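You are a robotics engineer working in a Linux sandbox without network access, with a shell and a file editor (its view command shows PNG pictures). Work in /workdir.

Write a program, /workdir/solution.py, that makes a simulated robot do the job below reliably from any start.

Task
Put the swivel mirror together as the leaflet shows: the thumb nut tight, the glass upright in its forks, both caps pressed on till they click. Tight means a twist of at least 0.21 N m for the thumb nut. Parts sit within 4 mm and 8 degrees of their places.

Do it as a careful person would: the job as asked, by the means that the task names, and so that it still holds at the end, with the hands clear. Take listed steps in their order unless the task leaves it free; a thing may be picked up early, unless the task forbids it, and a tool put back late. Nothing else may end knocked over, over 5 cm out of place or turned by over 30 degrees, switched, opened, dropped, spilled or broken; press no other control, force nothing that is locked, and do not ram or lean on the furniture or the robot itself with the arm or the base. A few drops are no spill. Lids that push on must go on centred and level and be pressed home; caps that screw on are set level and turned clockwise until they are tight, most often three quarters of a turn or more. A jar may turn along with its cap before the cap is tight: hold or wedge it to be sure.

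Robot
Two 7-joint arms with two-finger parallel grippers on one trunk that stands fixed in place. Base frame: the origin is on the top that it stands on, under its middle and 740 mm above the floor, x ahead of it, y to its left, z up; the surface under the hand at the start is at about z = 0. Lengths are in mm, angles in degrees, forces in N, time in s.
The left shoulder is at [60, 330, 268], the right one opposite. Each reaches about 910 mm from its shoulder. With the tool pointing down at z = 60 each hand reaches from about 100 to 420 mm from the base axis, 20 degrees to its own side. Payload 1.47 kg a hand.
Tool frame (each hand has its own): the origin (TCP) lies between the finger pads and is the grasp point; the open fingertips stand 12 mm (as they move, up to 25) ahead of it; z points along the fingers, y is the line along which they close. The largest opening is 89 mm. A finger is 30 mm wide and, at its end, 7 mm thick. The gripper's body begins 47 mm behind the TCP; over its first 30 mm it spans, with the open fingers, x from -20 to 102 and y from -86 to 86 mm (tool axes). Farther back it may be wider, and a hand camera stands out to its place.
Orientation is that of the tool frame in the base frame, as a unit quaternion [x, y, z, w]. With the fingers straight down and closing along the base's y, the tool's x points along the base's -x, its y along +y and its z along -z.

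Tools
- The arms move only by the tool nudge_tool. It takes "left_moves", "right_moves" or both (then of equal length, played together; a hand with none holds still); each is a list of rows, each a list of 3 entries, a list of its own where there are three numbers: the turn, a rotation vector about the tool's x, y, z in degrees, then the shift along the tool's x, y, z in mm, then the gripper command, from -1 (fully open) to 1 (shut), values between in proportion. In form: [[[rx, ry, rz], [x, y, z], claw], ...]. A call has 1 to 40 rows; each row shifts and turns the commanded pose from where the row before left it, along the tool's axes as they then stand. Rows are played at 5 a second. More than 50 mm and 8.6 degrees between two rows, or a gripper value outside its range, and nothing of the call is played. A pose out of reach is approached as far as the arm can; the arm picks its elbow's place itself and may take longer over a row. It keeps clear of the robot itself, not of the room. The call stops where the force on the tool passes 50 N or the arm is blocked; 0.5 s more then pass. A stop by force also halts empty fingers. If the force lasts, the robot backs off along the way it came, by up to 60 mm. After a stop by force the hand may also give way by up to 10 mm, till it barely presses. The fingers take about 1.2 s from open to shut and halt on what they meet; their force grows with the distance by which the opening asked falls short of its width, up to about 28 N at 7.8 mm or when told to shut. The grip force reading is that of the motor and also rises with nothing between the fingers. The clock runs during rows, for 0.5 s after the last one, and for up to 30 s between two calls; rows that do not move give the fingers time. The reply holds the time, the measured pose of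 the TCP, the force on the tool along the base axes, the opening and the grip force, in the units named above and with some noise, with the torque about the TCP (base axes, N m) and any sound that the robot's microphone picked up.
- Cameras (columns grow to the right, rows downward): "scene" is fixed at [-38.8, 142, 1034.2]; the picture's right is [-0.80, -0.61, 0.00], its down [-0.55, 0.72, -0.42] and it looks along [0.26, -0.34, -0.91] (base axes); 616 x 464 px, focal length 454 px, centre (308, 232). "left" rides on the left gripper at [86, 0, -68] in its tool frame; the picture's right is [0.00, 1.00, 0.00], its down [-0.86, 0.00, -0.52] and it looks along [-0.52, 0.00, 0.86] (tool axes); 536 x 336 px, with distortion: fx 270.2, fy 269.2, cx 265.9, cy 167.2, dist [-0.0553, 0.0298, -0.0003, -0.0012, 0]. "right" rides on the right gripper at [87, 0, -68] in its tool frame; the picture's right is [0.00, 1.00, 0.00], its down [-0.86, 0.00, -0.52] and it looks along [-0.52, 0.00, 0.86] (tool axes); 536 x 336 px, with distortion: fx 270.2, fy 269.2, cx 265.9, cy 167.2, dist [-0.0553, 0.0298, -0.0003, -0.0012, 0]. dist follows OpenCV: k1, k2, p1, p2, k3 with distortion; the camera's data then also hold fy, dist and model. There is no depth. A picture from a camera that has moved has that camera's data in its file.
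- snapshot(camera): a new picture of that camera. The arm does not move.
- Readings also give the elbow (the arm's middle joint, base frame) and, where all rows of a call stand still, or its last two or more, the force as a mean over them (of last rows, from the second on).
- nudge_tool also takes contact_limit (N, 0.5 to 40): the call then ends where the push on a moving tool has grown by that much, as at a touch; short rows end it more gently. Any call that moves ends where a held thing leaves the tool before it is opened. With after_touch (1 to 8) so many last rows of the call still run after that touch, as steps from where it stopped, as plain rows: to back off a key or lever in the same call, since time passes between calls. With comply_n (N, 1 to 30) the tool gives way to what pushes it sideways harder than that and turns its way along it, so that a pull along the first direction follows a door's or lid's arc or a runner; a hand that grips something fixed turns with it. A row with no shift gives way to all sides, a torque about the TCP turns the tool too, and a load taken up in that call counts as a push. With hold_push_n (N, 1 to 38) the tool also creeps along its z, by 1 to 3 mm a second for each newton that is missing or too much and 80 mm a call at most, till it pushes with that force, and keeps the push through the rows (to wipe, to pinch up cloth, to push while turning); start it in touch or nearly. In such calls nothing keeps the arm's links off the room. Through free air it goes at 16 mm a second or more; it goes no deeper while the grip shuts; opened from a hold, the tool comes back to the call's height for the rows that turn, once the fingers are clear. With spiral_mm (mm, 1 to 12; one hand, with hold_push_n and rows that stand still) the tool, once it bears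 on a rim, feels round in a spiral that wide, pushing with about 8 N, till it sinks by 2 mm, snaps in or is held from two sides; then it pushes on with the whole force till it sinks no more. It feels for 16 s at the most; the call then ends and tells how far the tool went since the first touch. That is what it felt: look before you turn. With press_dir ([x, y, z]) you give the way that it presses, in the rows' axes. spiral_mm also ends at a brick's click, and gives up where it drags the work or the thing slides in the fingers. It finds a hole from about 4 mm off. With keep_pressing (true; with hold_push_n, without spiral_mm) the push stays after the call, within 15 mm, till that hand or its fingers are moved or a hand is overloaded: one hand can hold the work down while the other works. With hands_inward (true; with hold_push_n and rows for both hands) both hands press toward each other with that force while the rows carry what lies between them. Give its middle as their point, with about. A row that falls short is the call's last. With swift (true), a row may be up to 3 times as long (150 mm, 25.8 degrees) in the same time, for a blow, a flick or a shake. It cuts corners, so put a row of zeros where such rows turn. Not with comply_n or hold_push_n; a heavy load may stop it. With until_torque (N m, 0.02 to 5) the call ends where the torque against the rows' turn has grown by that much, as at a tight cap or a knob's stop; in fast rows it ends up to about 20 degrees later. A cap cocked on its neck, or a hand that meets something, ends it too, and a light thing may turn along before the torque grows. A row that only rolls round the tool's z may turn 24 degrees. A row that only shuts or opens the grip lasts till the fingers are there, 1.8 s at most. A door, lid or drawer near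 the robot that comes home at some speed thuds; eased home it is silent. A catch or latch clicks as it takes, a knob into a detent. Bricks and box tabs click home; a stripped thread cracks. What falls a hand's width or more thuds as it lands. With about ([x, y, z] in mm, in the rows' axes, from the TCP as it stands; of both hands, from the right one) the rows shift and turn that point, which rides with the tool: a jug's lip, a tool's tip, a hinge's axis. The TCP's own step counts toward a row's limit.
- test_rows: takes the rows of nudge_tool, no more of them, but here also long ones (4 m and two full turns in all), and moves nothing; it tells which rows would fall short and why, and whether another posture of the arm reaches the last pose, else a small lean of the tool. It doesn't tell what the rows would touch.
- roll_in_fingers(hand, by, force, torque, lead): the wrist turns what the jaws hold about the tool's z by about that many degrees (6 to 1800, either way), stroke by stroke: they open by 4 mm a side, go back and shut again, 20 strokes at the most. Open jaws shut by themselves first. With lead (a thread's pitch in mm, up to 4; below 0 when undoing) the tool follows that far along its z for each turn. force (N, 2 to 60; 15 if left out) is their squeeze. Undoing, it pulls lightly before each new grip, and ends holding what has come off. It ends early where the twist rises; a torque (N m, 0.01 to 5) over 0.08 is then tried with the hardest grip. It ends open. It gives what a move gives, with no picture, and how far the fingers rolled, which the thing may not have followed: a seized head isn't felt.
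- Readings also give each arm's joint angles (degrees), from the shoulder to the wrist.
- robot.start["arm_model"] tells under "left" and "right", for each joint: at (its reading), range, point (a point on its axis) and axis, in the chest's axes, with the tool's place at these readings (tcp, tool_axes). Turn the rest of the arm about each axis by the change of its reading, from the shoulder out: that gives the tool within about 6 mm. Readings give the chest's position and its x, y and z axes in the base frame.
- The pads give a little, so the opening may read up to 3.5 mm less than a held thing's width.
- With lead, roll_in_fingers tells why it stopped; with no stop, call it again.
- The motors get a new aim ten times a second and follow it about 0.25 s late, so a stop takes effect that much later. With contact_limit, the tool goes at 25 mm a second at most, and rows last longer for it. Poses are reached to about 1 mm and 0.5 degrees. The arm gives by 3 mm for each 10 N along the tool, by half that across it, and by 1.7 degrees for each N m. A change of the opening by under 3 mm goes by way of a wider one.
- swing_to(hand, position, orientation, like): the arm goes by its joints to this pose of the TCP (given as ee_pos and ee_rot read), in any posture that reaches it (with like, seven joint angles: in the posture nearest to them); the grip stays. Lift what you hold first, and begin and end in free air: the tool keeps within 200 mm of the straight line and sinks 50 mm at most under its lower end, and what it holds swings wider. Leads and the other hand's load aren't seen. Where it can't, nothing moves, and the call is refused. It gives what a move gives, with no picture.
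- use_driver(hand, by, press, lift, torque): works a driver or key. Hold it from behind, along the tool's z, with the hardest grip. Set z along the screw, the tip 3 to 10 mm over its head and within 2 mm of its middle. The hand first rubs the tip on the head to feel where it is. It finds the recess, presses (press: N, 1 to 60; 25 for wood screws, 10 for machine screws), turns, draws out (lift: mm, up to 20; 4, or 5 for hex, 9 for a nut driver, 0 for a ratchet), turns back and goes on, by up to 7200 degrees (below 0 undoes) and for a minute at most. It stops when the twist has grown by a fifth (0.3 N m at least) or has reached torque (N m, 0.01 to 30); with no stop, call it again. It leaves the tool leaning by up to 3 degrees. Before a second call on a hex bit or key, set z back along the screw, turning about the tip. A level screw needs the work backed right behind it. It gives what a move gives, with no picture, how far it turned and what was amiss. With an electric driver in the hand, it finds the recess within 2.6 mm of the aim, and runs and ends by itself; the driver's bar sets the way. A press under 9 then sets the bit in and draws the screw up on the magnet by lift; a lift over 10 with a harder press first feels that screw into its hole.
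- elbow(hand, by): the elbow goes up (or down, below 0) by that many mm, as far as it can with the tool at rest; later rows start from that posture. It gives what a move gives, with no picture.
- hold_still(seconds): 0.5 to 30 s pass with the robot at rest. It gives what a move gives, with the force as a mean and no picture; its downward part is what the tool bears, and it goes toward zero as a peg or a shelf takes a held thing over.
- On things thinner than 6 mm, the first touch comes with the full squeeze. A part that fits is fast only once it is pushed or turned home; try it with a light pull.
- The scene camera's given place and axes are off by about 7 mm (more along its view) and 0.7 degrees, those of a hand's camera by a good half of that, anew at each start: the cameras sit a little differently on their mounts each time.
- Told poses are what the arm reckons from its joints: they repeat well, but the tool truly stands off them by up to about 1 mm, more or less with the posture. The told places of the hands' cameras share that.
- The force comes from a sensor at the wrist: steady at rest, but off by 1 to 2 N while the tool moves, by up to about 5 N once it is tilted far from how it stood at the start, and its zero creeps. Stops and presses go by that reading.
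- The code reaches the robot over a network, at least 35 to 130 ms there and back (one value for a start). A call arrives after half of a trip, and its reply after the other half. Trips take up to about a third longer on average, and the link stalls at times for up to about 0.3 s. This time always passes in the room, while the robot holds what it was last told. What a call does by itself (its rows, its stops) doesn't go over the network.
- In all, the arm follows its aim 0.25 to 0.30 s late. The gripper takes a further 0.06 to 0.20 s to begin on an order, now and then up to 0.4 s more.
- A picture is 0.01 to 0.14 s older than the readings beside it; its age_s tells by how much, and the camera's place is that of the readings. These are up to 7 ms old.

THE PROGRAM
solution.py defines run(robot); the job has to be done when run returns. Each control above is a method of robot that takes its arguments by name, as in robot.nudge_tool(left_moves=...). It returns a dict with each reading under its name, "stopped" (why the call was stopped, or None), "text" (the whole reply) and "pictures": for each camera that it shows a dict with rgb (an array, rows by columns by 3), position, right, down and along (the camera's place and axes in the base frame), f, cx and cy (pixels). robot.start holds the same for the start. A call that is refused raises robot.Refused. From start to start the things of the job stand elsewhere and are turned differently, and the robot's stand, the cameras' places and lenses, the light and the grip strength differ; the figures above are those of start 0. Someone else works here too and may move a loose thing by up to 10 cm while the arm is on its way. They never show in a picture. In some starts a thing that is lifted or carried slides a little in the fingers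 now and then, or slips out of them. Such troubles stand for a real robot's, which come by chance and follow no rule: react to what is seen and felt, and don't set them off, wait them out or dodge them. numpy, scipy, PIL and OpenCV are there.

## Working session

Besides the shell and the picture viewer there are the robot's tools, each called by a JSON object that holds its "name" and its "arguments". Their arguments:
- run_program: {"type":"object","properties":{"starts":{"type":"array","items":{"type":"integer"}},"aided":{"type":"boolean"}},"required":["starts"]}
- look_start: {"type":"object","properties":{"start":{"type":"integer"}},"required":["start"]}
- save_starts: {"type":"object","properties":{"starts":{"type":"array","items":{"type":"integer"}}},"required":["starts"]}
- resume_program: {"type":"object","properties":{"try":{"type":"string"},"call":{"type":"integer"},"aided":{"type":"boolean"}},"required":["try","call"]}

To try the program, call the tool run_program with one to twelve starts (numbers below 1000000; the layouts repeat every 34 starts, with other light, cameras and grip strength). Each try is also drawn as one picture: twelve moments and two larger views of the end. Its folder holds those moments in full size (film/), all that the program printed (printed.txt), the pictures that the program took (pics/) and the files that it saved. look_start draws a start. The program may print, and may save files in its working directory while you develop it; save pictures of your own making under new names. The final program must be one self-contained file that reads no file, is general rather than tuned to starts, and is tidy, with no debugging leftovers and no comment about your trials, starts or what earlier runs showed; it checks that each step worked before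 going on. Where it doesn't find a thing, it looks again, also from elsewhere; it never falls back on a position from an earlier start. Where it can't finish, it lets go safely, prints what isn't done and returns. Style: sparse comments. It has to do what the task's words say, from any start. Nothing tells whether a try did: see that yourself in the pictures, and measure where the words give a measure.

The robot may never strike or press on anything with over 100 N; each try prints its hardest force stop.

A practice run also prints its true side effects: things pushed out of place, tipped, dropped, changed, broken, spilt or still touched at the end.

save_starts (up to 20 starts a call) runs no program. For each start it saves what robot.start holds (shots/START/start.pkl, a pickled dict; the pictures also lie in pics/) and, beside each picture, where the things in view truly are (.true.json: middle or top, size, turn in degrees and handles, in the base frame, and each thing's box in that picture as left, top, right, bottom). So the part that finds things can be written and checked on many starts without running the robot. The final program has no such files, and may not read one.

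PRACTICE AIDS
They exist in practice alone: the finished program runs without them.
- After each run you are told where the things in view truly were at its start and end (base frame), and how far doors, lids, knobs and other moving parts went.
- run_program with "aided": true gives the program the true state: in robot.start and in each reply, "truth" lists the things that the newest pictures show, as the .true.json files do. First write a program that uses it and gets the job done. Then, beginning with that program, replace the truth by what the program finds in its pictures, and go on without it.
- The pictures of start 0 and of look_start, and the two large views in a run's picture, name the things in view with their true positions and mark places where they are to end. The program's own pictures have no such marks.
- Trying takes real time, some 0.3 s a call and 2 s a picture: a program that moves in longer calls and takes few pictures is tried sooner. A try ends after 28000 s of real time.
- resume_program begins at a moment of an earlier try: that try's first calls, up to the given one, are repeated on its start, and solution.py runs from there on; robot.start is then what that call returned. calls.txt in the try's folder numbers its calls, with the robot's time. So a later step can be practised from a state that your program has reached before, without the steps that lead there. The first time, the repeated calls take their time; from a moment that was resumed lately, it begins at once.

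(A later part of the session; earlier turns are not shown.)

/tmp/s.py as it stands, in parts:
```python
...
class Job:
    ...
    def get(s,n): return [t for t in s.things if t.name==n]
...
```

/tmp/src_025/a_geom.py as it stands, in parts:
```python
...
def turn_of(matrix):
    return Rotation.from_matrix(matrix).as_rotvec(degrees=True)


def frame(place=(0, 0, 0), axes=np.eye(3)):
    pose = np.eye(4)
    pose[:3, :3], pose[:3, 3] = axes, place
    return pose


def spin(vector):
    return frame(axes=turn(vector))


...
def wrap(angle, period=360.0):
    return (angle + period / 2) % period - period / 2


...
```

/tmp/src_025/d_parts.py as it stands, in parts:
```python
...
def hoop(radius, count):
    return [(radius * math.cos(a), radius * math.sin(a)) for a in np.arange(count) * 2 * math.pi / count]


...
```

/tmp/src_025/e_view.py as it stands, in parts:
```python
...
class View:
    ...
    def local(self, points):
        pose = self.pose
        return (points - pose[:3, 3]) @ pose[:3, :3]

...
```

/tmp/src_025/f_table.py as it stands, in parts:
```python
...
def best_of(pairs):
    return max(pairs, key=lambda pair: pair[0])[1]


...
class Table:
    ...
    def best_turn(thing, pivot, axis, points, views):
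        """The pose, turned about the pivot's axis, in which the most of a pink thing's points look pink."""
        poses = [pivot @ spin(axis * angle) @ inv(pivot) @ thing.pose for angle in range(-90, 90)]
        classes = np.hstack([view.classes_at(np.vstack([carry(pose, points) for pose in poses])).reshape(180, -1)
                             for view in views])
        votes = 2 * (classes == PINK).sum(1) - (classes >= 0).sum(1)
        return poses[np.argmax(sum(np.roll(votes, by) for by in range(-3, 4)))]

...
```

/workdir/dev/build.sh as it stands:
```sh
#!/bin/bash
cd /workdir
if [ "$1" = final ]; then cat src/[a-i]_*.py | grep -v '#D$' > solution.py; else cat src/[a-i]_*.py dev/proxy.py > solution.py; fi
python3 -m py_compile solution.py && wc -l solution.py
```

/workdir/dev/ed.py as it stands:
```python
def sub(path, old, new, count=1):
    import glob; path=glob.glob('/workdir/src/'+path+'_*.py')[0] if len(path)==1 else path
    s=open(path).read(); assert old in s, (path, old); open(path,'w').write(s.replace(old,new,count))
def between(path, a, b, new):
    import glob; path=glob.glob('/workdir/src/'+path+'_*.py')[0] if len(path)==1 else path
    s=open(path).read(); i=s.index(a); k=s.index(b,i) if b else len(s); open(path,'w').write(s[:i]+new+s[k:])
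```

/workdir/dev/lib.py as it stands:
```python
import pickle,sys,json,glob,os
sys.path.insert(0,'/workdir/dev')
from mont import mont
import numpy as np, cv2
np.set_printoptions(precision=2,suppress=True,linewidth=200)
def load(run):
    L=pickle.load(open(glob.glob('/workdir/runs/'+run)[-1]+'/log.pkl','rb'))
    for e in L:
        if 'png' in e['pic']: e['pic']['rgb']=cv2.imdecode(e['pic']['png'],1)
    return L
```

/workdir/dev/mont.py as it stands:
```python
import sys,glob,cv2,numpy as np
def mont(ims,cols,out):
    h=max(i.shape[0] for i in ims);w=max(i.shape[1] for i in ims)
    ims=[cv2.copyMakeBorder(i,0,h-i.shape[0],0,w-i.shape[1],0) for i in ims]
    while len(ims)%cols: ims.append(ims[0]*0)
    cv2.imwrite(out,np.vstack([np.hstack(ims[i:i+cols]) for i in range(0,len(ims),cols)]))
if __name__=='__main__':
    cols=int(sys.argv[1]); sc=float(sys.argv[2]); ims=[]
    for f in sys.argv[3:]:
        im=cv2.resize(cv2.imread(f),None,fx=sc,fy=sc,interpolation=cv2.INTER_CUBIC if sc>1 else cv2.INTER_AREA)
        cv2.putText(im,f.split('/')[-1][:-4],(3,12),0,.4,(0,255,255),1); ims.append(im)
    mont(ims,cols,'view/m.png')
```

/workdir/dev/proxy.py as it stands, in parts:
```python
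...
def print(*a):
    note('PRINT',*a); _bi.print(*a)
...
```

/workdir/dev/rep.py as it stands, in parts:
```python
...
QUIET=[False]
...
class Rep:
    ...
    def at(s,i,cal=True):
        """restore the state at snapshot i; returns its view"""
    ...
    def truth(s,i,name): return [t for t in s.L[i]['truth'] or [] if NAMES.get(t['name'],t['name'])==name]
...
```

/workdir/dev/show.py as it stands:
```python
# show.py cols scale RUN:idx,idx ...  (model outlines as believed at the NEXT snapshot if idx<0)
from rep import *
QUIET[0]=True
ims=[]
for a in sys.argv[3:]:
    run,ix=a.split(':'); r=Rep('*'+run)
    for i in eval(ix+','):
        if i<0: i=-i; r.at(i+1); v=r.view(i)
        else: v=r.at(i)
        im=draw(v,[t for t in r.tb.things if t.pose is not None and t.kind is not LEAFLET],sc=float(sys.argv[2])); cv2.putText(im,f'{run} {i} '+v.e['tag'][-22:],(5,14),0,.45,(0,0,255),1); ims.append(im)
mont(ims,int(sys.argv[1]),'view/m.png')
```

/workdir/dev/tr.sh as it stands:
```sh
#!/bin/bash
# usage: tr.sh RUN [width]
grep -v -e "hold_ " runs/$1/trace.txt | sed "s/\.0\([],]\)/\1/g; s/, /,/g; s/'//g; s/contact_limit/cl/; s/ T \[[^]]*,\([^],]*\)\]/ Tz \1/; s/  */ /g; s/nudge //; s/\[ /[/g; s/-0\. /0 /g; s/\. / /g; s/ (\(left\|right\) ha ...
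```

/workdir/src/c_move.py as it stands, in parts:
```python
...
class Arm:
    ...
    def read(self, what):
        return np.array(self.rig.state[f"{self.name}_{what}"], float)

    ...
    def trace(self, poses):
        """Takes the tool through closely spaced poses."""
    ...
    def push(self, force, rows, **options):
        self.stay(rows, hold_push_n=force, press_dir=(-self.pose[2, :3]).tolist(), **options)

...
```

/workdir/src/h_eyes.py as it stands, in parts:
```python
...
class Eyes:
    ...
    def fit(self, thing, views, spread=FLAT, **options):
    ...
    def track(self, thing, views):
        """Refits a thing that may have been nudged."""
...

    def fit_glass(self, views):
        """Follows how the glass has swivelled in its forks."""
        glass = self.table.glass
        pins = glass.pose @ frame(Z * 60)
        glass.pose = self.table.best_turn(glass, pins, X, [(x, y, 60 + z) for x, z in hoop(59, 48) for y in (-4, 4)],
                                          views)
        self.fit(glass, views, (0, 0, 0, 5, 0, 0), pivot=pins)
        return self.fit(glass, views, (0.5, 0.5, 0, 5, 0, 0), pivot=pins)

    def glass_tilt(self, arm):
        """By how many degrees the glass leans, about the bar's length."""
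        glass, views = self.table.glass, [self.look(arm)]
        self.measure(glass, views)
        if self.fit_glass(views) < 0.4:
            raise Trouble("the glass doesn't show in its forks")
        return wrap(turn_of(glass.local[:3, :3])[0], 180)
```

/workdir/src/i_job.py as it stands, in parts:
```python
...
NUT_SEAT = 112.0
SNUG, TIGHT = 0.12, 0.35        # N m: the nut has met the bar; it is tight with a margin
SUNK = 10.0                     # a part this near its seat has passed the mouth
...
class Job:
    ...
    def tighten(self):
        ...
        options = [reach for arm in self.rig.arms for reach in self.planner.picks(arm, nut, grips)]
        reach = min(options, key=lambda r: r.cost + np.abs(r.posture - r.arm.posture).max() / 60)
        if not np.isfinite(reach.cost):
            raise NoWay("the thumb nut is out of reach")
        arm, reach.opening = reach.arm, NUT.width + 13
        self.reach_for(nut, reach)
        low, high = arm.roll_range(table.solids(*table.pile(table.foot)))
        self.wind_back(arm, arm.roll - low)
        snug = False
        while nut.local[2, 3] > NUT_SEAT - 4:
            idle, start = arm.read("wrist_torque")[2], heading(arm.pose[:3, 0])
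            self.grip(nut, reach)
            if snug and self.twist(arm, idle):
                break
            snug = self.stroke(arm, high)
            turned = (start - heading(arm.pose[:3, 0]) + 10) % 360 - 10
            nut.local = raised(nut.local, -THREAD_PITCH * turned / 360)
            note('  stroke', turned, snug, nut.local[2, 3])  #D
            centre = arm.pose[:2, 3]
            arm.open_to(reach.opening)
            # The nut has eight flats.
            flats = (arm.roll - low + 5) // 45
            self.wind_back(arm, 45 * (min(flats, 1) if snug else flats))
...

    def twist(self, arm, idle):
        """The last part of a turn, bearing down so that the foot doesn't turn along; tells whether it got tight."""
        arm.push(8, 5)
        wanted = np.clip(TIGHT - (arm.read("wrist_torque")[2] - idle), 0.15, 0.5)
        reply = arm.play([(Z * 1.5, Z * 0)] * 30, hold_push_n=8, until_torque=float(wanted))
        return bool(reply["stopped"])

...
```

```bash
cd /workdir && dev/tr.sh 027_start195 200 | awk '/PLAN thumb nut/{f=1} f{print} /DONE tighten/{exit}' | cut -c1-190 | awk '/start_nut|goal/{g++} g>1' | tail -62;  dev/tr.sh 027_start195 200 | grep -A22 "cap cant" | cut -c1-170
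```

```text
#180 271/444 r tighten/reach_for/line {cl: 5} [576.8,-26.3,171.6] F [0.3,0,-0.1] Tz 0.01 op 41.60 
#182 SNAP 31 right persist/tighten/reach_for/look
 track foot 0.87 0.87 0.87 at [576.76 -26.41 -0.91] -1.24 moved [-0.14 0.08 -0.25] -0.01 bare 0.00
#183 274/449 r tighten/reach_for/line {cl: 5} [577.1,-26.2,146.5] F [0.3,0.2,0] Tz 0.02 op 41.60 
#184 277/452 r persist/tighten/wind_back [577.2,-25.9,146.7] F [0.5,0.1,0] Tz 0.01 op 41.60 
#185 278/454 r grip/open_to/stay [577.1,-26,146.3] F [1.2,0.3,-0.1] Tz 0 op 30.10 
#186 283/469 r persist/tighten/stroke {until_torque: 0.12,comply_n: 1.5} [577.1,-26.4,145.1] F [2.5,1.1,0] Tz 0.02 op 30.10 
 stroke 315.33 False 117.66
#187 284/471 r tighten/open_to/stay [576.1,-26,145] F [0.2,-0.1,-0.2] Tz 0.01 op 40.90 
#188 287/475 r persist/tighten/wind_back [576.1,-25.4,144.6] F [0.1,0.3,-0.3] Tz 0.01 op 41.30 
#189 288/476 r persist/tighten/line [576.1,-25.6,144.5] F [0.2,0,-0.2] Tz 0.01 op 40.90 
#190 289/478 r grip/open_to/stay [575.6,-25.9,144.4] F [-0.9,-1.5,0.3] Tz 0.01 op 30.10 
#191 293/491 r persist/tighten/stroke {until_torque: 0.12,comply_n: 1.5} [576.4,-27.8,143.4] F [-2.4,-0.6,0.5] Tz 0.03 op 30.10 
 stroke 270.15 False 116.72
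#192 295/492 r tighten/open_to/stay [577.3,-28,143.2] F [0.4,-0.1,-0.1] Tz 0.01 op 40.90 
#193 298/495 r persist/tighten/wind_back [576.8,-27.8,143.7] F [0.4,-0.1,0.1] Tz 0.01 op 40.90 
#194 298/496 r persist/tighten/line [577.6,-27.5,144.6] F [0.1,-0.2,0] Tz 0.01 op 40.90 
#195 300/499 r grip/open_to/stay [577.7,-27.1,144.5] F [2.1,1.8,0] Tz 0.01 op 30.10 
#196 304/510 r persist/tighten/stroke {until_torque: 0.12,comply_n: 1.5} [577.9,-26.9,143.6] F [2.8,0.5,-0.1] Tz 0 op 30.10 
 stroke 270.40 False 115.78
#197 305/512 r tighten/open_to/stay [576.1,-26.2,143.4] F [0.1,-0.1,-0.2] Tz 0.02 op 41.30 
#198 308/515 r persist/tighten/wind_back [576.8,-26.4,143] F [0.3,-0.3,-0.2] Tz 0.01 op 40.90 
#199 309/516 r persist/tighten/line [576.7,-26.1,143.1] F [0.2,-0.2,-0.2] Tz 0 op 41.30 
#200 311/518 r grip/open_to/stay [576.3,-26.8,143] F [-1.7,-2.2,0.7] Tz 0 op 30.10 
#201 316/532 r persist/tighten/stroke {until_torque: 0.12,comply_n: 1.5} [576.8,-29.3,142.1] F [-2.1,-0.9,0.2] Tz 0.04 op 30.10 
 stroke 270.05 False 114.84
#202 318/534 r tighten/open_to/stay [577.9,-29.4,142] F [0.4,-0.1,-0.1] Tz 0.01 op 40.90 
#203 321/536 r persist/tighten/wind_back [578.6,-29.4,142.4] F [0.2,0,-0.2] Tz 0.01 op 40.90 
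#204 322/537 r persist/tighten/line [578.5,-29.1,142.3] F [0.1,0.1,-0.2] Tz 0.01 op 40.90 
#205 323/540 r grip/open_to/stay [578.7,-28.5,142.5] F [2.1,1.8,-0.1] Tz 0.01 op 30.10 
#206 328/555 r persist/tighten/stroke {until_torque: 0.12,comply_n: 1.5} [579.7,-29.1,141.6] F [3,-0.5,-0.3] Tz 0.04 op 30.10 
 stroke 270.15 False 113.90
#207 329/556 r tighten/open_to/stay [577.8,-27,141.7] F [0.3,0,-0.2] Tz 0.01 op 40.90 
#208 332/559 r persist/tighten/wind_back [578.2,-26.4,141.9] F [0.5,0,-0.2] Tz 0.01 op 41.30 
#209 333/560 r persist/tighten/line [577.9,-27.2,141.2] F [0.4,0,-0.1] Tz 0.01 op 40.90 
#210 334/563 r grip/open_to/stay [577.2,-28.9,141] F [-1.7,-3.5,1.2] Tz 0.02 op 30.10 
#211 339/580 r persist/tighten/stroke {until_torque: 0.12,comply_n: 1.5} [577.1,-31.8,140.2] F [-2.9,0.6,-0.2] Tz 0.03 op 30.10 
 stroke 270.01 False 112.96
#212 340/582 r tighten/open_to/stay [578.8,-33.3,141] F [0.5,0,-0.2] Tz 0.01 op 40.90 
#213 343/585 r persist/tighten/wind_back [578.9,-33.5,140.3] F [0.2,0,-0.5] Tz 0 op 40.90 
#214 344/586 r persist/tighten/line [578.7,-33.3,141.4] F [0.4,0,-0.1] Tz 0.01 op 40.90 
#215 345/589 r grip/open_to/stay [579.5,-31.7,142.4] F [2.9,3.2,-0.2] Tz 0.01 op 30.10 
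#216 349/600 r persist/tighten/stroke {until_torque: 0.12,comply_n: 1.5} [577.2,-30.7,141] F [-2.3,0.5,0.8] Tz -0.05 op 27.60 STOP row 16: the torque grew by the amount asked
 stroke 203.33 True 112.26
#217 350/602 r tighten/open_to/stay [578.3,-31.2,140.8] F [0.4,0.2,-0.2] Tz 0.02 op 42.00 
#218 351/603 r persist/tighten/wind_back [578.5,-31.6,140.8] F [0.5,0,-0.1] Tz 0.01 op 42.00 
#219 352/604 r persist/tighten/line [577.6,-31.3,139.5] F [0.4,0,-0.2] Tz 0.01 op 42.00 
#220 354/606 r grip/open_to/stay [577.7,-33.8,139.3] F [-1.1,-3.4,1] Tz -0.02 op 27.60 
#221 355/610 r twist/push/stay {hold_push_n: 8,press_dir: ..} [577.8,-33.7,139.3] F [-4.8,-5.1,7.3] Tz -0.01 op 27.60 
#222 363/628 r persist/tighten/twist {hold_push_n: 8,until_torque: 0.37} [577.9,-30.5,139] F [0,-0.4,-0.1] Tz -0.12 op 27.60 STOP row 24: the torque grew by the amount asked
 nut ends at 112.26
#223 364/631 r back_out/open_to/stay [577.9,-30.5,138.9] F [0.4,-0.1,-0.2] Tz 0.01 op 42.00 
#224 366/633 r back_out/rise/line [577.6,-31,207] F [0.2,-0.2,-0.3] Tz 0.01 op 42.00 
#226 SNAP 32 right persist/tighten/look
 fit cross bar q 0.07 at [576.76 -26.41 95.09] 160.59 moved [0 0 0.] [0 0 1.83]
 fit cross bar q 0.24 at [576.76 -26.41 95.09] 144.89 moved [0 0 -0.] [0 0 -0.87]
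 fit cross bar q 0.18 at [576.76 -26.41 95.09] 140.03 moved [0 0 0.] [0 0 2.27]
 fit cross bar q 0.13 at [576.76 -26.41 95.09] 154.29 moved [0 0 0.] [0 0 0.53]
#228 SNAP 33 right persist/tighten/confirm/look
 track foot 0.28 0.89 0.89 at [579.87 -32.3 -0.55] -3.20 moved [3.11 -5.9 0.35] -1.96 bare 0.00
 fit thumb nut q 0.98 at [579.5 -32.11 110.76] -3.20 moved [-0.38 0.2 -0.69] [-0.01 -0.22 0 ]
DONE tighten the thumb nut
PRINT the cap cant be brought to its place
 make way left 2 [0 -34 0 107 0 107 0.] 368.02 True 368.02
#378 611/1029 swing l make_way/follow/swing dq 5 q [19,1,-5,75,0,104,82] [494.8,214.5,470.1] F [-0.1,0.6,0] Tz 0 op 35.30 
#379 613/1031 swing l make_way/follow/swing dq 0 q [0,-34,0,107,0,107,0] [319.6,329.8,469.6] F [-0.1,0.4,0.4] Tz -0.01 op 35.30 
#380 615/1033 swing r travel/follow/swing dq 1 q [3,13,12,110,46,13,-56] [711.1,-167.4,299.4] F [0.1,-0.1,-0.6] Tz 0.03 op 27.60 
#382 SNAP 60 right locate/seek/peer/look
found again cap [883.12 -49.94 10.89] 0.90/0 0.85/0 0.85/90 0.82/117 0.82/117 0.81/117
#383 621/1044 swing r travel/follow/swing dq 0 q [-12,52,36,99,10,-17,-42] [775.5,-115.6,109.2] F [0.1,0.2,-0.6] Tz -0.01 op 27.60 
#385 SNAP 61 right seek/inspect/peer/look
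found again cap [883.06 -49.87 10.66] 0.96/0 0.94/0 0.88/3 0.85/3 0.79/90 0.79/90
#386 630/1056 swing l follow/swing/swing dq 1 q [5,13,5,84,30,71,-48] [630.6,132.2,377.3] F [2.6,-0.7,-0.9] Tz -0.16 op 35.30 
#387 631/1058 swing l follow/swing/swing dq 1 q [6,60,13,63,59,34,-95] [818.2,58.9,109.8] F [3,-1.7,-0.7] Tz -0.2 op 35.30 
#389 SNAP 62 left seek/inspect/peer/look
found again cap [883.34 -49.75 10.49] 0.82/0 0.79/0 0.77/90 0.76/2 0.75/1 0.72/90
PLAN cap right 21.96 tilt 55.00 seat [660 -320 0.] lean 0.00 0.00
#390 647/1085 r reach_for/open_to/stay [775.2,-115.4,109.6] F [0.2,0.1,-0.6] Tz 0.02 op 42.70 
 make way left 6 [0 1 0 75 0 104 0.] 412.00 True 414.75
#391 650/1088 swing l make_way/follow/swing dq 1 q [1,2,-1,75,0,104,0] [510,330.2,470.1] F [-0.3,0.6,-0.2] Tz 0.01 op 35.30 
#392 652/1089 swing r travel/follow/swing dq 2 q [-3,75,43,47,-4,21,-48] [877.4,-56.6,139.2] F [0,0,-0.8] Tz 0 op 42.70 
#393 653/1090 swing r travel/follow/swing dq 2 q [-1,81,44,44,-4,19,-52] [876.6,-55.8,88.7] F [0.3,0,-0.6] Tz 0.04 op 42.70 
#395 SNAP 63 right take/pick/reach_for/look
 track cap 1.00 0.97 1.00 at [882.96 -49.8 -0.68] -148.63 moved [-0.38 -0.05 -0.22] -0.00 bare 0.00
#396 656/1094 r pick/reach_for/line {cl: 5} [877,-56.7,53.8] F [0.1,0.2,-1] Tz 0.01 op 42.70 
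```

```bash
cd /workdir && cat > dev/tw.py <<'E'
import sys,glob,re
sys.path.insert(0,'/workdir/dev')
from lib import *
for d in sorted(glob.glob('/workdir/runs/'+sys.argv[1])):
    L=open(d+'/trace.txt').read().split('\n'); o=[]; snaps=[]
    for i,l in enumerate(L):
        if 'tighten/twist' in l and 'until' in l:
            m=re.search(r'STOP row (\d+): (.{12})',l); o.append('twist '+(m[1]+' '+m[2] if m else 'none')+' Tz '+re.search(r' T \[[^]]*, *([^],]*)\]',l)[1]+' Fz '+re.search(r' F \[[^]]*, *([^],]*)\]',l)[1])
        if l.startswith('  stroke') and 'True' in l: o.append('snug %s Tz %s'%(l.split()[-1],re.search(r' T \[[^]]*, *([^],]*)\]',L[i-1])[1]))
        if 'SNAP' in l and 'tighten' in l: snaps.append(int(l.split()[2]))
    lg=[None]+load(d.split('/')[-1]); y=[]
    for s in snaps[1:3]:
        T={t['name']:t for t in lg[s]['truth'] or []}; y.append([T[n].get('turn',T[n].get('turned',0)) if n in T else np.nan for n in('mirror foot','cross bar')])
    print(d[-12:],*o,'foot,bar turned',(np.diff(y,axis=0).round()+180)%360-180 if len(y)==2 else '')
E
sed -n 1,12p dev/tru.py; OMP_NUM_THREADS=1 python3 dev/tw.py "02[457]_*"
```

```text
import sys; sys.path.insert(0,'/workdir/dev')
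from rep import *
r=Rep(sys.argv[1]); last=None
for i in range(9,len(r.L)):
    s=[(n,t['centre'],t['yaw'],t['tilt']) for n in sys.argv[2].split(',') for t in r.truth(i,n)]
    v=np.array([[*c,y,t] for n,c,y,t in s])
    if not v.size: continue
    if last is None or v.shape!=last.shape or np.abs(v-last).max()>1.5: print(i,r.L[i]['tag'],str(s).replace('.0','').replace("'",'')); last=v
024_start147 snug 112.31 Tz -0.1 twist none Tz -0.08 Fz 0.6 foot,bar turned [[0 0]]
024_start148 snug 111.63 Tz -0.11 twist none Tz -0.17 Fz -0.3 foot,bar turned [[0 0]]
024_start149 snug 112.33 Tz -0.06 twist none Tz -0.01 Fz 0.4 foot,bar turned [[0 0]]
024_start150 snug 112.32 Tz -0.03 twist none Tz -0.04 Fz 0.3 foot,bar turned [[0 0]]
024_start151 snug 112.38 Tz -0.08 twist none Tz -0.04 Fz 0.3 foot,bar turned [[0 0]]
024_start152 snug 112.27 Tz -0.16 twist none Tz -0.16 Fz 0.8 foot,bar turned [[0 0]]
024_start153 snug 112.14 Tz -0.05 twist none Tz 0.01 Fz 0.4 foot,bar turned [[0 0]]
024_start154 snug 112.31 Tz -0.07 twist none Tz -0.16 Fz -0.5 foot,bar turned [[0 0]]
024_start155 foot,bar turned 
024_start156 snug 112.25 Tz -0.06 twist none Tz -0.18 Fz -0.2 foot,bar turned [[0 0]]
024_start157 snug 112.18 Tz 0.0 twist none Tz -0.23 Fz 0.4 foot,bar turned [[0 0]]
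024_start158 snug 112.08 Tz -0.1 twist none Tz -0.15 Fz 0.7 foot,bar turned [[0 0]]
025_start159 snug 112.35 Tz -0.1 twist none Tz -0.07 Fz 0.1 foot,bar turned [[0 0]]
025_start160 snug 112.30 Tz -0.1 twist none Tz -0.11 Fz -0.3 foot,bar turned [[0 0]]
025_start166 snug 111.63 Tz -0.04 twist none Tz -0.06 Fz 0.5 foot,bar turned [[0 0]]
025_start170 snug 111.91 Tz 0.07 twist none Tz 0.08 Fz 0.2 foot,bar turned [[0 0]]
025_start171 foot,bar turned 
025_start174 snug 111.98 Tz 0.07 twist none Tz -0.17 Fz -0.1 foot,bar turned [[0 0]]
025_start179 snug 112.19 Tz 0.05 twist none Tz -0.15 Fz 0.1 foot,bar turned [[0 0]]
025_start181 snug 112.30 Tz -0.16 twist none Tz -0.17 Fz 0.0 foot,bar turned [[0 0]]
025_start182 snug 112.32 Tz 0.01 twist none Tz -0.16 Fz 0.3 foot,bar turned [[0 0]]
025_start184 snug 112.29 Tz -0.09 twist none Tz -0.22 Fz 1.0 foot,bar turned [[0 0]]
025_start189 snug 112.31 Tz -0.12 twist none Tz -0.13 Fz 0.3 foot,bar turned [[0 0]]
025_start190 snug 112.25 Tz -0.11 twist none Tz -0.02 Fz 0.2 foot,bar turned [[0 0]]
027_start191 snug 112.16 Tz -0.01 twist none Tz 0.02 Fz 1.0 foot,bar turned [[0 0]]
027_start192 snug 112.11 Tz -0.12 twist none Tz -0.16 Fz 0.2 foot,bar turned [[0 0]]
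027_start193 snug 112.28 Tz -0.07 twist none Tz -0.18 Fz 0.5 foot,bar turned [[0 0]]
027_start194 snug 111.98 Tz -0.12 twist none Tz -0.25 Fz 1.2 foot,bar turned [[0 0]]
027_start195 snug 112.26 Tz -0.05 twist none Tz -0.12 Fz -0.1 foot,bar turned [[0 0]]
027_start196 snug 112.03 Tz -0.15 twist none Tz -0.21 Fz 1.0 foot,bar turned [[0 0]]
027_start197 snug 112.30 Tz -0.09 twist none Tz -0.07 Fz 0.6 foot,bar turned [[0 0]]
027_start198 snug 112.25 Tz -0.07 twist none Tz -0.1 Fz 0.2 foot,bar turned [[0 0]]
027_start199 snug 112.25 Tz 0.03 twist none Tz -0.01 Fz 0.4 foot,bar turned [[0 0]]
027_start200 snug 112.31 Tz -0.02 twist none Tz 0.18 Fz 7.1 snug 112.13 Tz -0.16 twist none Tz 0.1 Fz 6.7 snug 111.93 Tz -0.17 twist none Tz 0.02 Fz 0.1 foot,bar turned [[0 0]]
027_start201 snug 111.93 Tz -0.17 twist none Tz -0.12 Fz 0.9 foot,bar turned [[0 0]]
027_start202 snug 112.27 Tz -0.13 twist none Tz -0.03 Fz 0.0 foot,bar turned [[0 0]]
```

```bash
cd /workdir && sed -i "s/STOP row (\\\\d+): (.{12})/STOP row (\\\\d+)[^:]*: (.{10})/; s/T\[n\].get('turn',T\[n\].get('turned',0))/T[n]['yaw']/" dev/tw.py && OMP_NUM_THREADS=1 python3 dev/tw.py "02[457]_*" | sed 's/the torque//; s/foot,bar turned//'
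```

```text
024_start147 snug 112.31 Tz -0.1 twist 10  Tz -0.08 Fz 0.6  [[ 0. -1.]]
024_start148 snug 111.63 Tz -0.11 twist 11  Tz -0.17 Fz -0.3  [[-2. -2.]]
024_start149 snug 112.33 Tz -0.06 twist 28  Tz -0.01 Fz 0.4  [[-1. -1.]]
024_start150 snug 112.32 Tz -0.03 twist 11  Tz -0.04 Fz 0.3  [[ 0. -1.]]
024_start151 snug 112.38 Tz -0.08 twist 10  Tz -0.04 Fz 0.3  [[ 0. -1.]]
024_start152 snug 112.27 Tz -0.16 twist 5  Tz -0.16 Fz 0.8  [[-1. -1.]]
024_start153 snug 112.14 Tz -0.05 twist 11  Tz 0.01 Fz 0.4  [[-1.  0.]]
024_start154 snug 112.31 Tz -0.07 twist 23  Tz -0.16 Fz -0.5  [[-1.  0.]]
024_start155  
024_start156 snug 112.25 Tz -0.06 twist 11  Tz -0.18 Fz -0.2  [[-2. -3.]]
024_start157 snug 112.18 Tz 0.0 twist 13  Tz -0.23 Fz 0.4  [[-1. -1.]]
024_start158 snug 112.08 Tz -0.1 twist 13  Tz -0.15 Fz 0.7  [[-2. -2.]]
025_start159 snug 112.35 Tz -0.1 twist 20  Tz -0.07 Fz 0.1  [[ 0. -1.]]
025_start160 snug 112.30 Tz -0.1 twist 11  Tz -0.11 Fz -0.3  [[-3. -3.]]
025_start166 snug 111.63 Tz -0.04 twist 20  Tz -0.06 Fz 0.5  [[-7. -8.]]
025_start170 snug 111.91 Tz 0.07 twist 3  Tz 0.08 Fz 0.2  [[-1. -1.]]
025_start171  
025_start174 snug 111.98 Tz 0.07 twist 3  Tz -0.17 Fz -0.1  [[-2. -2.]]
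025_start179 snug 112.19 Tz 0.05 twist 12  Tz -0.15 Fz 0.1  [[-3. -3.]]
025_start181 snug 112.30 Tz -0.16 twist 6  Tz -0.17 Fz 0.0  [[0. 0.]]
025_start182 snug 112.32 Tz 0.01 twist 11  Tz -0.16 Fz 0.3  [[-3. -3.]]
025_start184 snug 112.29 Tz -0.09 twist 9  Tz -0.22 Fz 1.0  [[0. 0.]]
025_start189 snug 112.31 Tz -0.12 twist 24  Tz -0.13 Fz 0.3  [[ 0. -1.]]
025_start190 snug 112.25 Tz -0.11 twist 11  Tz -0.02 Fz 0.2  [[ 0. -1.]]
027_start191 snug 112.16 Tz -0.01 twist 11  Tz 0.02 Fz 1.0  [[ 0. -1.]]
027_start192 snug 112.11 Tz -0.12 twist 8  Tz -0.16 Fz 0.2  [[-2. -3.]]
027_start193 snug 112.28 Tz -0.07 twist 13  Tz -0.18 Fz 0.5  [[-1.  0.]]
027_start194 snug 111.98 Tz -0.12 twist 11  Tz -0.25 Fz 1.2  [[-2. -2.]]
027_start195 snug 112.26 Tz -0.05 twist 24  Tz -0.12 Fz -0.1  [[-15. -16.]]
027_start196 snug 112.03 Tz -0.15 twist 9  Tz -0.21 Fz 1.0  [[-1. -1.]]
027_start197 snug 112.30 Tz -0.09 twist 10  Tz -0.07 Fz 0.6  [[-1. -1.]]
027_start198 snug 112.25 Tz -0.07 twist 10  Tz -0.1 Fz 0.2  [[-1. -1.]]
027_start199 snug 112.25 Tz 0.03 twist 12  Tz -0.01 Fz 0.4  [[-3. -4.]]
027_start200 snug 112.31 Tz -0.02 twist none Tz 0.18 Fz 7.1 snug 112.13 Tz -0.16 twist none Tz 0.1 Fz 6.7 snug 111.93 Tz -0.17 twist 3  Tz 0.02 Fz 0.1  [[1. 1.]]
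027_start201 snug 111.93 Tz -0.17 twist 8  Tz -0.12 Fz 0.9  [[0. 0.]]
027_start202 snug 112.27 Tz -0.13 twist 8  Tz -0.03 Fz 0.0  [[-1. -1.]]
```

```bash
cd /workdir && dev/tr.sh 027_start200 220 | grep -B28 "nut ends" | cut -c1-200
```

```text
#193 334/560 r tighten/open_to/stay [509.7,-26.9,141.7] F [-0.4,0.7,0] Tz 0 op 41.20 
#194 338/563 r persist/tighten/wind_back [509.8,-27.1,141.8] F [-0.4,0.6,-0.4] Tz 0.01 op 41.20 
#195 339/564 r persist/tighten/line [509.8,-27.2,141.7] F [-0.2,0.3,-0.4] Tz 0 op 41.20 
#196 340/567 r grip/open_to/stay [509.8,-26.9,140.7] F [-0.7,1.3,-0.2] Tz 0.01 op 29.60 
#197 345/581 r persist/tighten/stroke {until_torque: 0.12,comply_n: 1.5} [509.4,-27.2,139.4] F [-0.5,0,0] Tz -0.02 op 29.10 STOP row 20: the torque grew by the amount asked
 stroke 279.58 True 112.31
#198 346/583 r tighten/open_to/stay [509.5,-26.3,139.2] F [-0.6,0.6,0] Tz 0 op 41.60 
#199 347/584 r persist/tighten/wind_back [509.2,-26.8,139] F [-0.3,0.8,-0.1] Tz 0.01 op 41.60 
#200 348/585 r persist/tighten/line [509.4,-26.7,140.5] F [-0.4,0.7,-0.2] Tz 0 op 41.60 
#201 349/587 r grip/open_to/stay [509.3,-26.8,140.5] F [-0.7,0.4,-0.1] Tz 0.02 op 29.10 
#202 350/591 r twist/push/stay {hold_push_n: 8,press_dir: ..} [509.4,-26.7,140.4] F [-4.9,-2.2,8.5] Tz 0.03 op 29.10 
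#203 360/617 r persist/tighten/twist {hold_push_n: 8,until_torque: 0.31999999999999995} [509.8,-27.1,137] F [-4.1,-2,7.1] Tz 0.18 op 27.60 
#204 360/621 r persist/tighten/stroke {until_torque: 0.12,comply_n: 1.5} [509.3,-27.2,137] F [-0.1,0.1,-0.4] Tz -0.16 op 28.10 STOP row 2: the torque grew by the amount asked
 stroke 50.12 True 112.13
#205 362/624 r tighten/open_to/stay [509,-27.3,136.7] F [-0.4,0.4,-0.2] Tz 0.01 op 41.20 
#206 363/625 r persist/tighten/wind_back [509.5,-27.1,136.8] F [-0.5,0.5,-0.2] Tz 0.01 op 41.20 
#207 364/627 r persist/tighten/line [509.7,-27.4,140.1] F [-0.4,0.5,-0.3] Tz 0 op 41.20 
#208 365/628 r grip/open_to/stay [509.6,-27.4,140] F [-0.1,1.4,0] Tz -0.04 op 28.10 
#209 366/632 r twist/push/stay {hold_push_n: 8,press_dir: ..} [509.7,-27.3,139.9] F [-4.8,-2.2,8.9] Tz -0.1 op 28.10 
#210 377/666 r persist/tighten/twist {hold_push_n: 8,until_torque: 0.44999999999999996} [509.5,-27.3,136.7] F [-3.5,-2.1,6.7] Tz 0.1 op 29.10 
#211 378/670 r persist/tighten/stroke {until_torque: 0.12,comply_n: 1.5} [509.2,-27.3,136.8] F [-0.6,-0.8,0.7] Tz -0.17 op 27.60 STOP row 2: the torque grew by the amount asked
 stroke 59.21 True 111.93
#212 379/675 r tighten/open_to/stay [509.2,-27.3,136.7] F [-0.5,0.2,-0.2] Tz -0.01 op 42.00 
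#213 380/676 r persist/tighten/wind_back [509.4,-26,136.4] F [-0.6,0.2,-0.4] Tz 0.01 op 42.00 
#214 381/677 r persist/tighten/line [509.1,-26.6,139.9] F [-0.2,0.2,-0.3] Tz 0.01 op 42.00 
#215 382/679 r grip/open_to/stay [509.4,-26.4,139.9] F [0.4,1,0] Tz 0.01 op 27.60 
#216 384/684 r twist/push/stay {hold_push_n: 8,press_dir: ..} [509.4,-26.4,139.9] F [-3.6,-1.7,7.1] Tz 0.01 op 27.60 
#217 385/686 r persist/tighten/twist {hold_push_n: 8,until_torque: 0.35} [509.5,-26.5,139.8] F [-0.5,0.4,0.1] Tz 0.02 op 28.10 STOP row 3: the torque grew by the amount asked
 nut ends at 111.93
```

```bash
cd /workdir && for d in runs/02[2-7]_*; do grep "tighten/twist" $d/trace.txt | grep until | sed "s/.*until_torque': \(....\).* op \([0-9.]*\) \([0-9.]*\) *\(STOP row [0-9]*\)\?.*/\3 op\2 want\1 \4 ${d:5}/"; done | sort -n | awk '{printf "%s | ", $0; if(NR%3==0)print ""}' | sed 's/STOP row/r/g; s/_start/_/g'
```

```text
19.60 op29.10 want0.44  027_200 | 20.00 op28.10 want0.35 r 3 027_200 | 20.30 op27.60 want0.31  027_200 | 
20.70 op27.60 want0.31 r 3 025_174 | 20.70 op27.80 want0.33 r 13 024_157 | 21.50 op27.90 want0.33 r 12 027_199 | 
23.10 op28.10 want0.33 r 8 027_202 | 23.90 op27.60 want0.36 r 10 023_139 | 25.60 op28.80 want0.27 r 6 023_142 | 
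25.90 op28.00 want0.32 r 10 024_147 | 26.10 op27.70 want0.36 r 9 023_140 | 26.30 op27.60 want0.33 r 11 024_153 | 
26.60 op27.70 want0.33 r 28 024_149 | 26.80 op27.60 want0.35 r 24 025_189 | 27.00 op27.70 want0.36 r 13 024_158 | 
27.20 op27.70 want0.24 r 8 027_192 | 27.20 op28.10 want0.36 r 11 027_191 | 27.40 op27.60 want0.33 r 11 024_150 | 
27.40 op28.00 want0.33 r 12 025_179 | 27.50 op27.60 want0.36 r 11 027_194 | 27.50 op27.70 want0.38 r 10 023_146 | 
27.60 op27.60 want0.35 r 10 024_151 | 27.60 op27.60 want0.35 r 10 027_198 | 27.60 op27.60 want0.36 r 11 025_182 | 
27.60 op27.70 want0.33 r 11 023_138 | 27.70 op27.60 want0.32 r 11 024_156 | 27.70 op27.70 want0.36 r 11 024_148 | 
27.80 op27.50 want0.33 r 9 027_196 | 27.80 op27.50 want0.36 r 20 025_159 | 27.90 op27.50 want0.24 r 6 025_181 | 
27.90 op27.60 want0.37 r 24 027_195 | 27.90 op28.10 want0.38 r 11 023_144 | 27.90 op28.20 want0.36 r 11 023_135 | 
28.00 op27.50 want0.35 r 11 025_160 | 28.00 op27.60 want0.37 r 23 024_154 | 28.00 op27.70 want0.37 r 20 025_166 | 
28.10 op27.50 want0.33 r 7 023_137 | 28.10 op27.60 want0.33 r 8 027_201 | 28.10 op28.10 want0.33 r 10 023_141 | 
28.10 op28.10 want0.35 r 11 025_190 | 28.10 op28.50 want0.21 r 3 025_170 | 28.20 op27.50 want0.33 r 9 025_184 | 
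28.20 op27.60 want0.33 r 5 024_152 | 28.20 op27.60 want0.35 r 12 023_145 | 28.20 op27.70 want0.33 r 13 027_193 | 
28.30 op27.80 want0.35 r 8 023_143 | 28.30 op28.00 want0.38 r 10 027_197 | 28.40 op27.60 want0.31 r 10 026_171 | 
28.50 op27.60 want0.36 r 15 023_136 | 
```

```bash
cd /workdir && python3 - <<'E'
import sys; sys.path.insert(0,'/workdir/dev')
from ed import *
sub('i','SNUG, TIGHT = 0.12, 0.35        # N m: the nut has met the bar; it is tight with a margin','SNUG, TIGHT = 0.12, 0.21        # N m: the nut has met the bar; it is tight')
sub('i','''        snug = False
''','''        snug, margin = False, 0.14
''')
sub('i','''            if snug and self.twist(arm, idle):
                break
''','''            if snug:
                if self.twist(arm, idle + TIGHT + margin):
                    break
                # A weak grip slips round the nut before the whole margin is reached.
                margin = max(margin - 0.04, 0.06)
''')
sub('i','''    def twist(self, arm, idle):
        """The last part of a turn, bearing down so that the foot doesn't turn along; tells whether it got tight."""
        arm.push(8, 5)
        wanted = np.clip(TIGHT - (arm.read("wrist_torque")[2] - idle), 0.15, 0.5)
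''','''    def twist(self, arm, torque):
        """Turns on, bearing down so that the foot stays put; tells whether the wrist felt that torque."""
        arm.push(8, 5)
        wanted = np.clip(torque - arm.read("wrist_torque")[2], 0.15, 0.5)
''')
E
cat > dev/t32.py <<'E'
# glass fit: multi-start against truth
from rep import *
QUIET[0]=True
for d in sorted(glob.glob('/workdir/runs/'+sys.argv[1])):
    r=Rep(d.split('/')[-1]); o=[]
    for i in range(9,len(r.L)):
        if 'glass_tilt' not in r.L[i]['tag']: continue
        v=r.at(i); g=r.tb.glass; r.eyes.track(r.tb.foot,[v]); t0=time.time()
        q=r.eyes.fit_glass([v]); T=r.truth(i,'glass')
        o.append('%.0f/%s q%.2f'%(wrap(turn_of(g.local[:3,:3])[0],180),T[0]['tilt'] if T else '?',q))
    print(d[-7:],*o,flush=True)
E
OMP_NUM_THREADS=1 python3 dev/t32.py "027_*"; OMP_NUM_THREADS=1 python3 dev/show.py 2 1 027_start195:51,52
```

```text
tart191 -2/2 q0.86 -9/9 q0.79 0/0 q0.78
tart192 9/9 q0.81 9/9 q0.75 9/10 q0.77 -1/1 q0.88 -5/5 q0.66 6/6 q0.63 1/0 q0.96
tart193 -0/1 q0.94 -1/2 q0.90
tart194 1/1 q0.89 1/2 q0.93
tart195 20/9 q0.38 -9/9 q0.75 1/1 q0.94 3/3 q0.92
tart196 1/1 q0.85 -9/9 q0.86 -2/2 q0.90
tart197 -0/0 q0.81 -1/0 q0.96
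tart198 -1/1 q0.81 9/9 q0.77 -0/0 q0.89
tart199 -4/5 q0.67 -9/9 q0.74 0/0 q0.80
tart200 -2/2 q0.95 -8/8 q0.79 -2/2 q0.98
tart201 -1/1 q0.82 -1/2 q0.89
tart202 -1/1 q0.90 11/12 q0.89 3/3 q0.83
```

View /workdir/view/m.png

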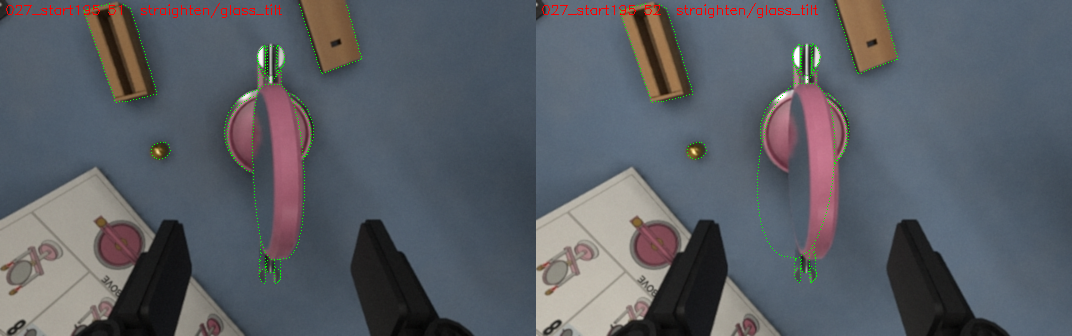

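```bash
cd /workdir && python3 - <<'E'
import sys; sys.path.insert(0,'/workdir/dev')
from ed import *
between('h','    def fit_glass(self, views):','    def glass_tilt','''    def fit_glass(self, views):
        """Follows how the glass has swivelled in its forks."""
        glass, found = self.table.glass, []
        pins = glass.pose @ frame(Z * 60)
        rim = [(x, y, 60 + z) for x, z in hoop(59, 48) for y in (-4, 4)]
        starts = [pins @ spin(X * angle) @ frame(Z * -60) for angle in (0, -9, 9)]
        for glass.pose in *starts, self.table.best_turn(glass, pins, X, rim, views):
            self.fit(glass, views, (0, 0, 0, 5, 0, 0), pivot=pins)
            found.append((self.fit(glass, views, (0.5, 0.5, 0, 5, 0, 0), pivot=pins), glass.pose))
        glass.pose = best_of(found)
        return max(quality for quality, _ in found)

''')
sub('h','if self.fit_glass(views) < 0.4:','if self.fit_glass(views) < 0.45:')
E
OMP_NUM_THREADS=1 python3 dev/t32.py "02[57]_*"
```

```text
tart159 -2/2 q0.85 -7/7 q0.85 -0/1 q0.98
tart160 -0/0 q0.85 9/9 q0.86 0/0 q0.98
tart166 2/3 q0.91 9/9 q0.79 -4/4 q0.66
tart170 -0/1 q0.82 -3/3 q0.93
tart171
tart174 -1/1 q0.88
tart179 1/1 q0.90 9/9 q0.87 0/0 q0.99
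tart181 0/0 q0.75 2/2 q0.81
tart182 -0/0 q0.91 9/9 q0.84 9/9 q0.86 -0/0 q0.96
tart184 -10/10 q0.70 1/1 q0.91 1/3 q0.71
tart189 -0/0 q0.77 -1/1 q0.90
tart190 0/0 q0.91 -9/9 q0.74 0/0 q0.95
tart191 -2/2 q0.86 -9/9 q0.80 0/0 q0.78
tart192 9/9 q0.82 9/9 q0.75 9/10 q0.77 -1/1 q0.88 -5/5 q0.66 6/6 q0.63 1/0 q0.97
tart193 -0/1 q0.94 -1/2 q0.90
tart194 1/1 q0.89 1/2 q0.93
tart195 -9/9 q0.75 -9/9 q0.75 1/1 q0.95 3/3 q0.92
tart196 1/1 q0.85 -9/9 q0.86 -2/2 q0.90
tart197 -0/0 q0.81 -1/0 q0.96
tart198 -1/1 q0.86 9/9 q0.77 -0/0 q0.89
tart199 -4/5 q0.68 -9/9 q0.76 0/0 q0.80
tart200 -2/2 q0.95 -8/8 q0.79 -2/2 q0.98
tart201 -1/1 q0.82 -1/2 q0.89
tart202 -1/1 q0.90 11/12 q0.89 3/3 q0.83
```

```bash
cd /workdir && ls runs | cut -c1-3 | sort | uniq -c | tail -12 | tr '\n' ' '; grep -h "slipped" runs/01[6-9]_*/printed.txt runs/02*/printed.txt | sed 's/ out of.*//' | sort | uniq -c; cat runs/02[3-7]*/printed.txt | sed 's/[0-9]\+/N/g' | cut -c1-70 | sort | uniq -c | sort -rn
```

```text
     12 016       8 017       8 018      12 019       1 020       1 021       1 022      12 023      12 024      12 025       1 026      12 027       3 the cap slipped
      7 the cross bar slipped
      8 the dish slipped
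      1 the post slipped
      2 the sleeve slipped
     12 the thumb nut slipped
     45 The mirror is put together.
     11 the fingers shut to N mm, which is not the thumb nut's width
      9 the post is nowhere to be seen
      6 the thumb nut can't be brought to its place
      6 the cap is not where it was
      5 the thumb nut slipped out of the right hand
      5 the dish slipped out of the left hand
      3 the thumb nut is not where it was
      3 the dish is not where it was
      2 the thumb nut slipped out of the left hand
      2 the dish doesn't go in
      2 the cross bar slipped out of the right hand
      2 the cross bar is not where it was
      2 the cap slipped out of the right hand
      2 the cap is nowhere to be seen
      2 Not done: fit the thumb nut; tighten the thumb nut; fit the post; fit 
      1 the thumb nut is nowhere to be seen
      1 the thumb nut didn't take the thread
      1 the sleeve slipped out of the left hand
      1 the post slipped out of the right hand
      1 the post doesn't go in
      1 the left arm took another posture
      1 the left arm has no clear way
      1 the glass doesn't show in its forks
      1 the foot is not where it was
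      1 the fingers didn't get round the thumb nut
      1 the dish went down beside its place
      1 the cross bar slipped out of the left hand
      1 the cap can't be brought to its place
      1 Not done: fit the post; fit the glass; set the glass upright; fit the 
      1 Not done: fit the cap; see that the glass is still upright
```

```bash
cd /workdir && dev/build.sh
```

```text
2159 solution.py
```

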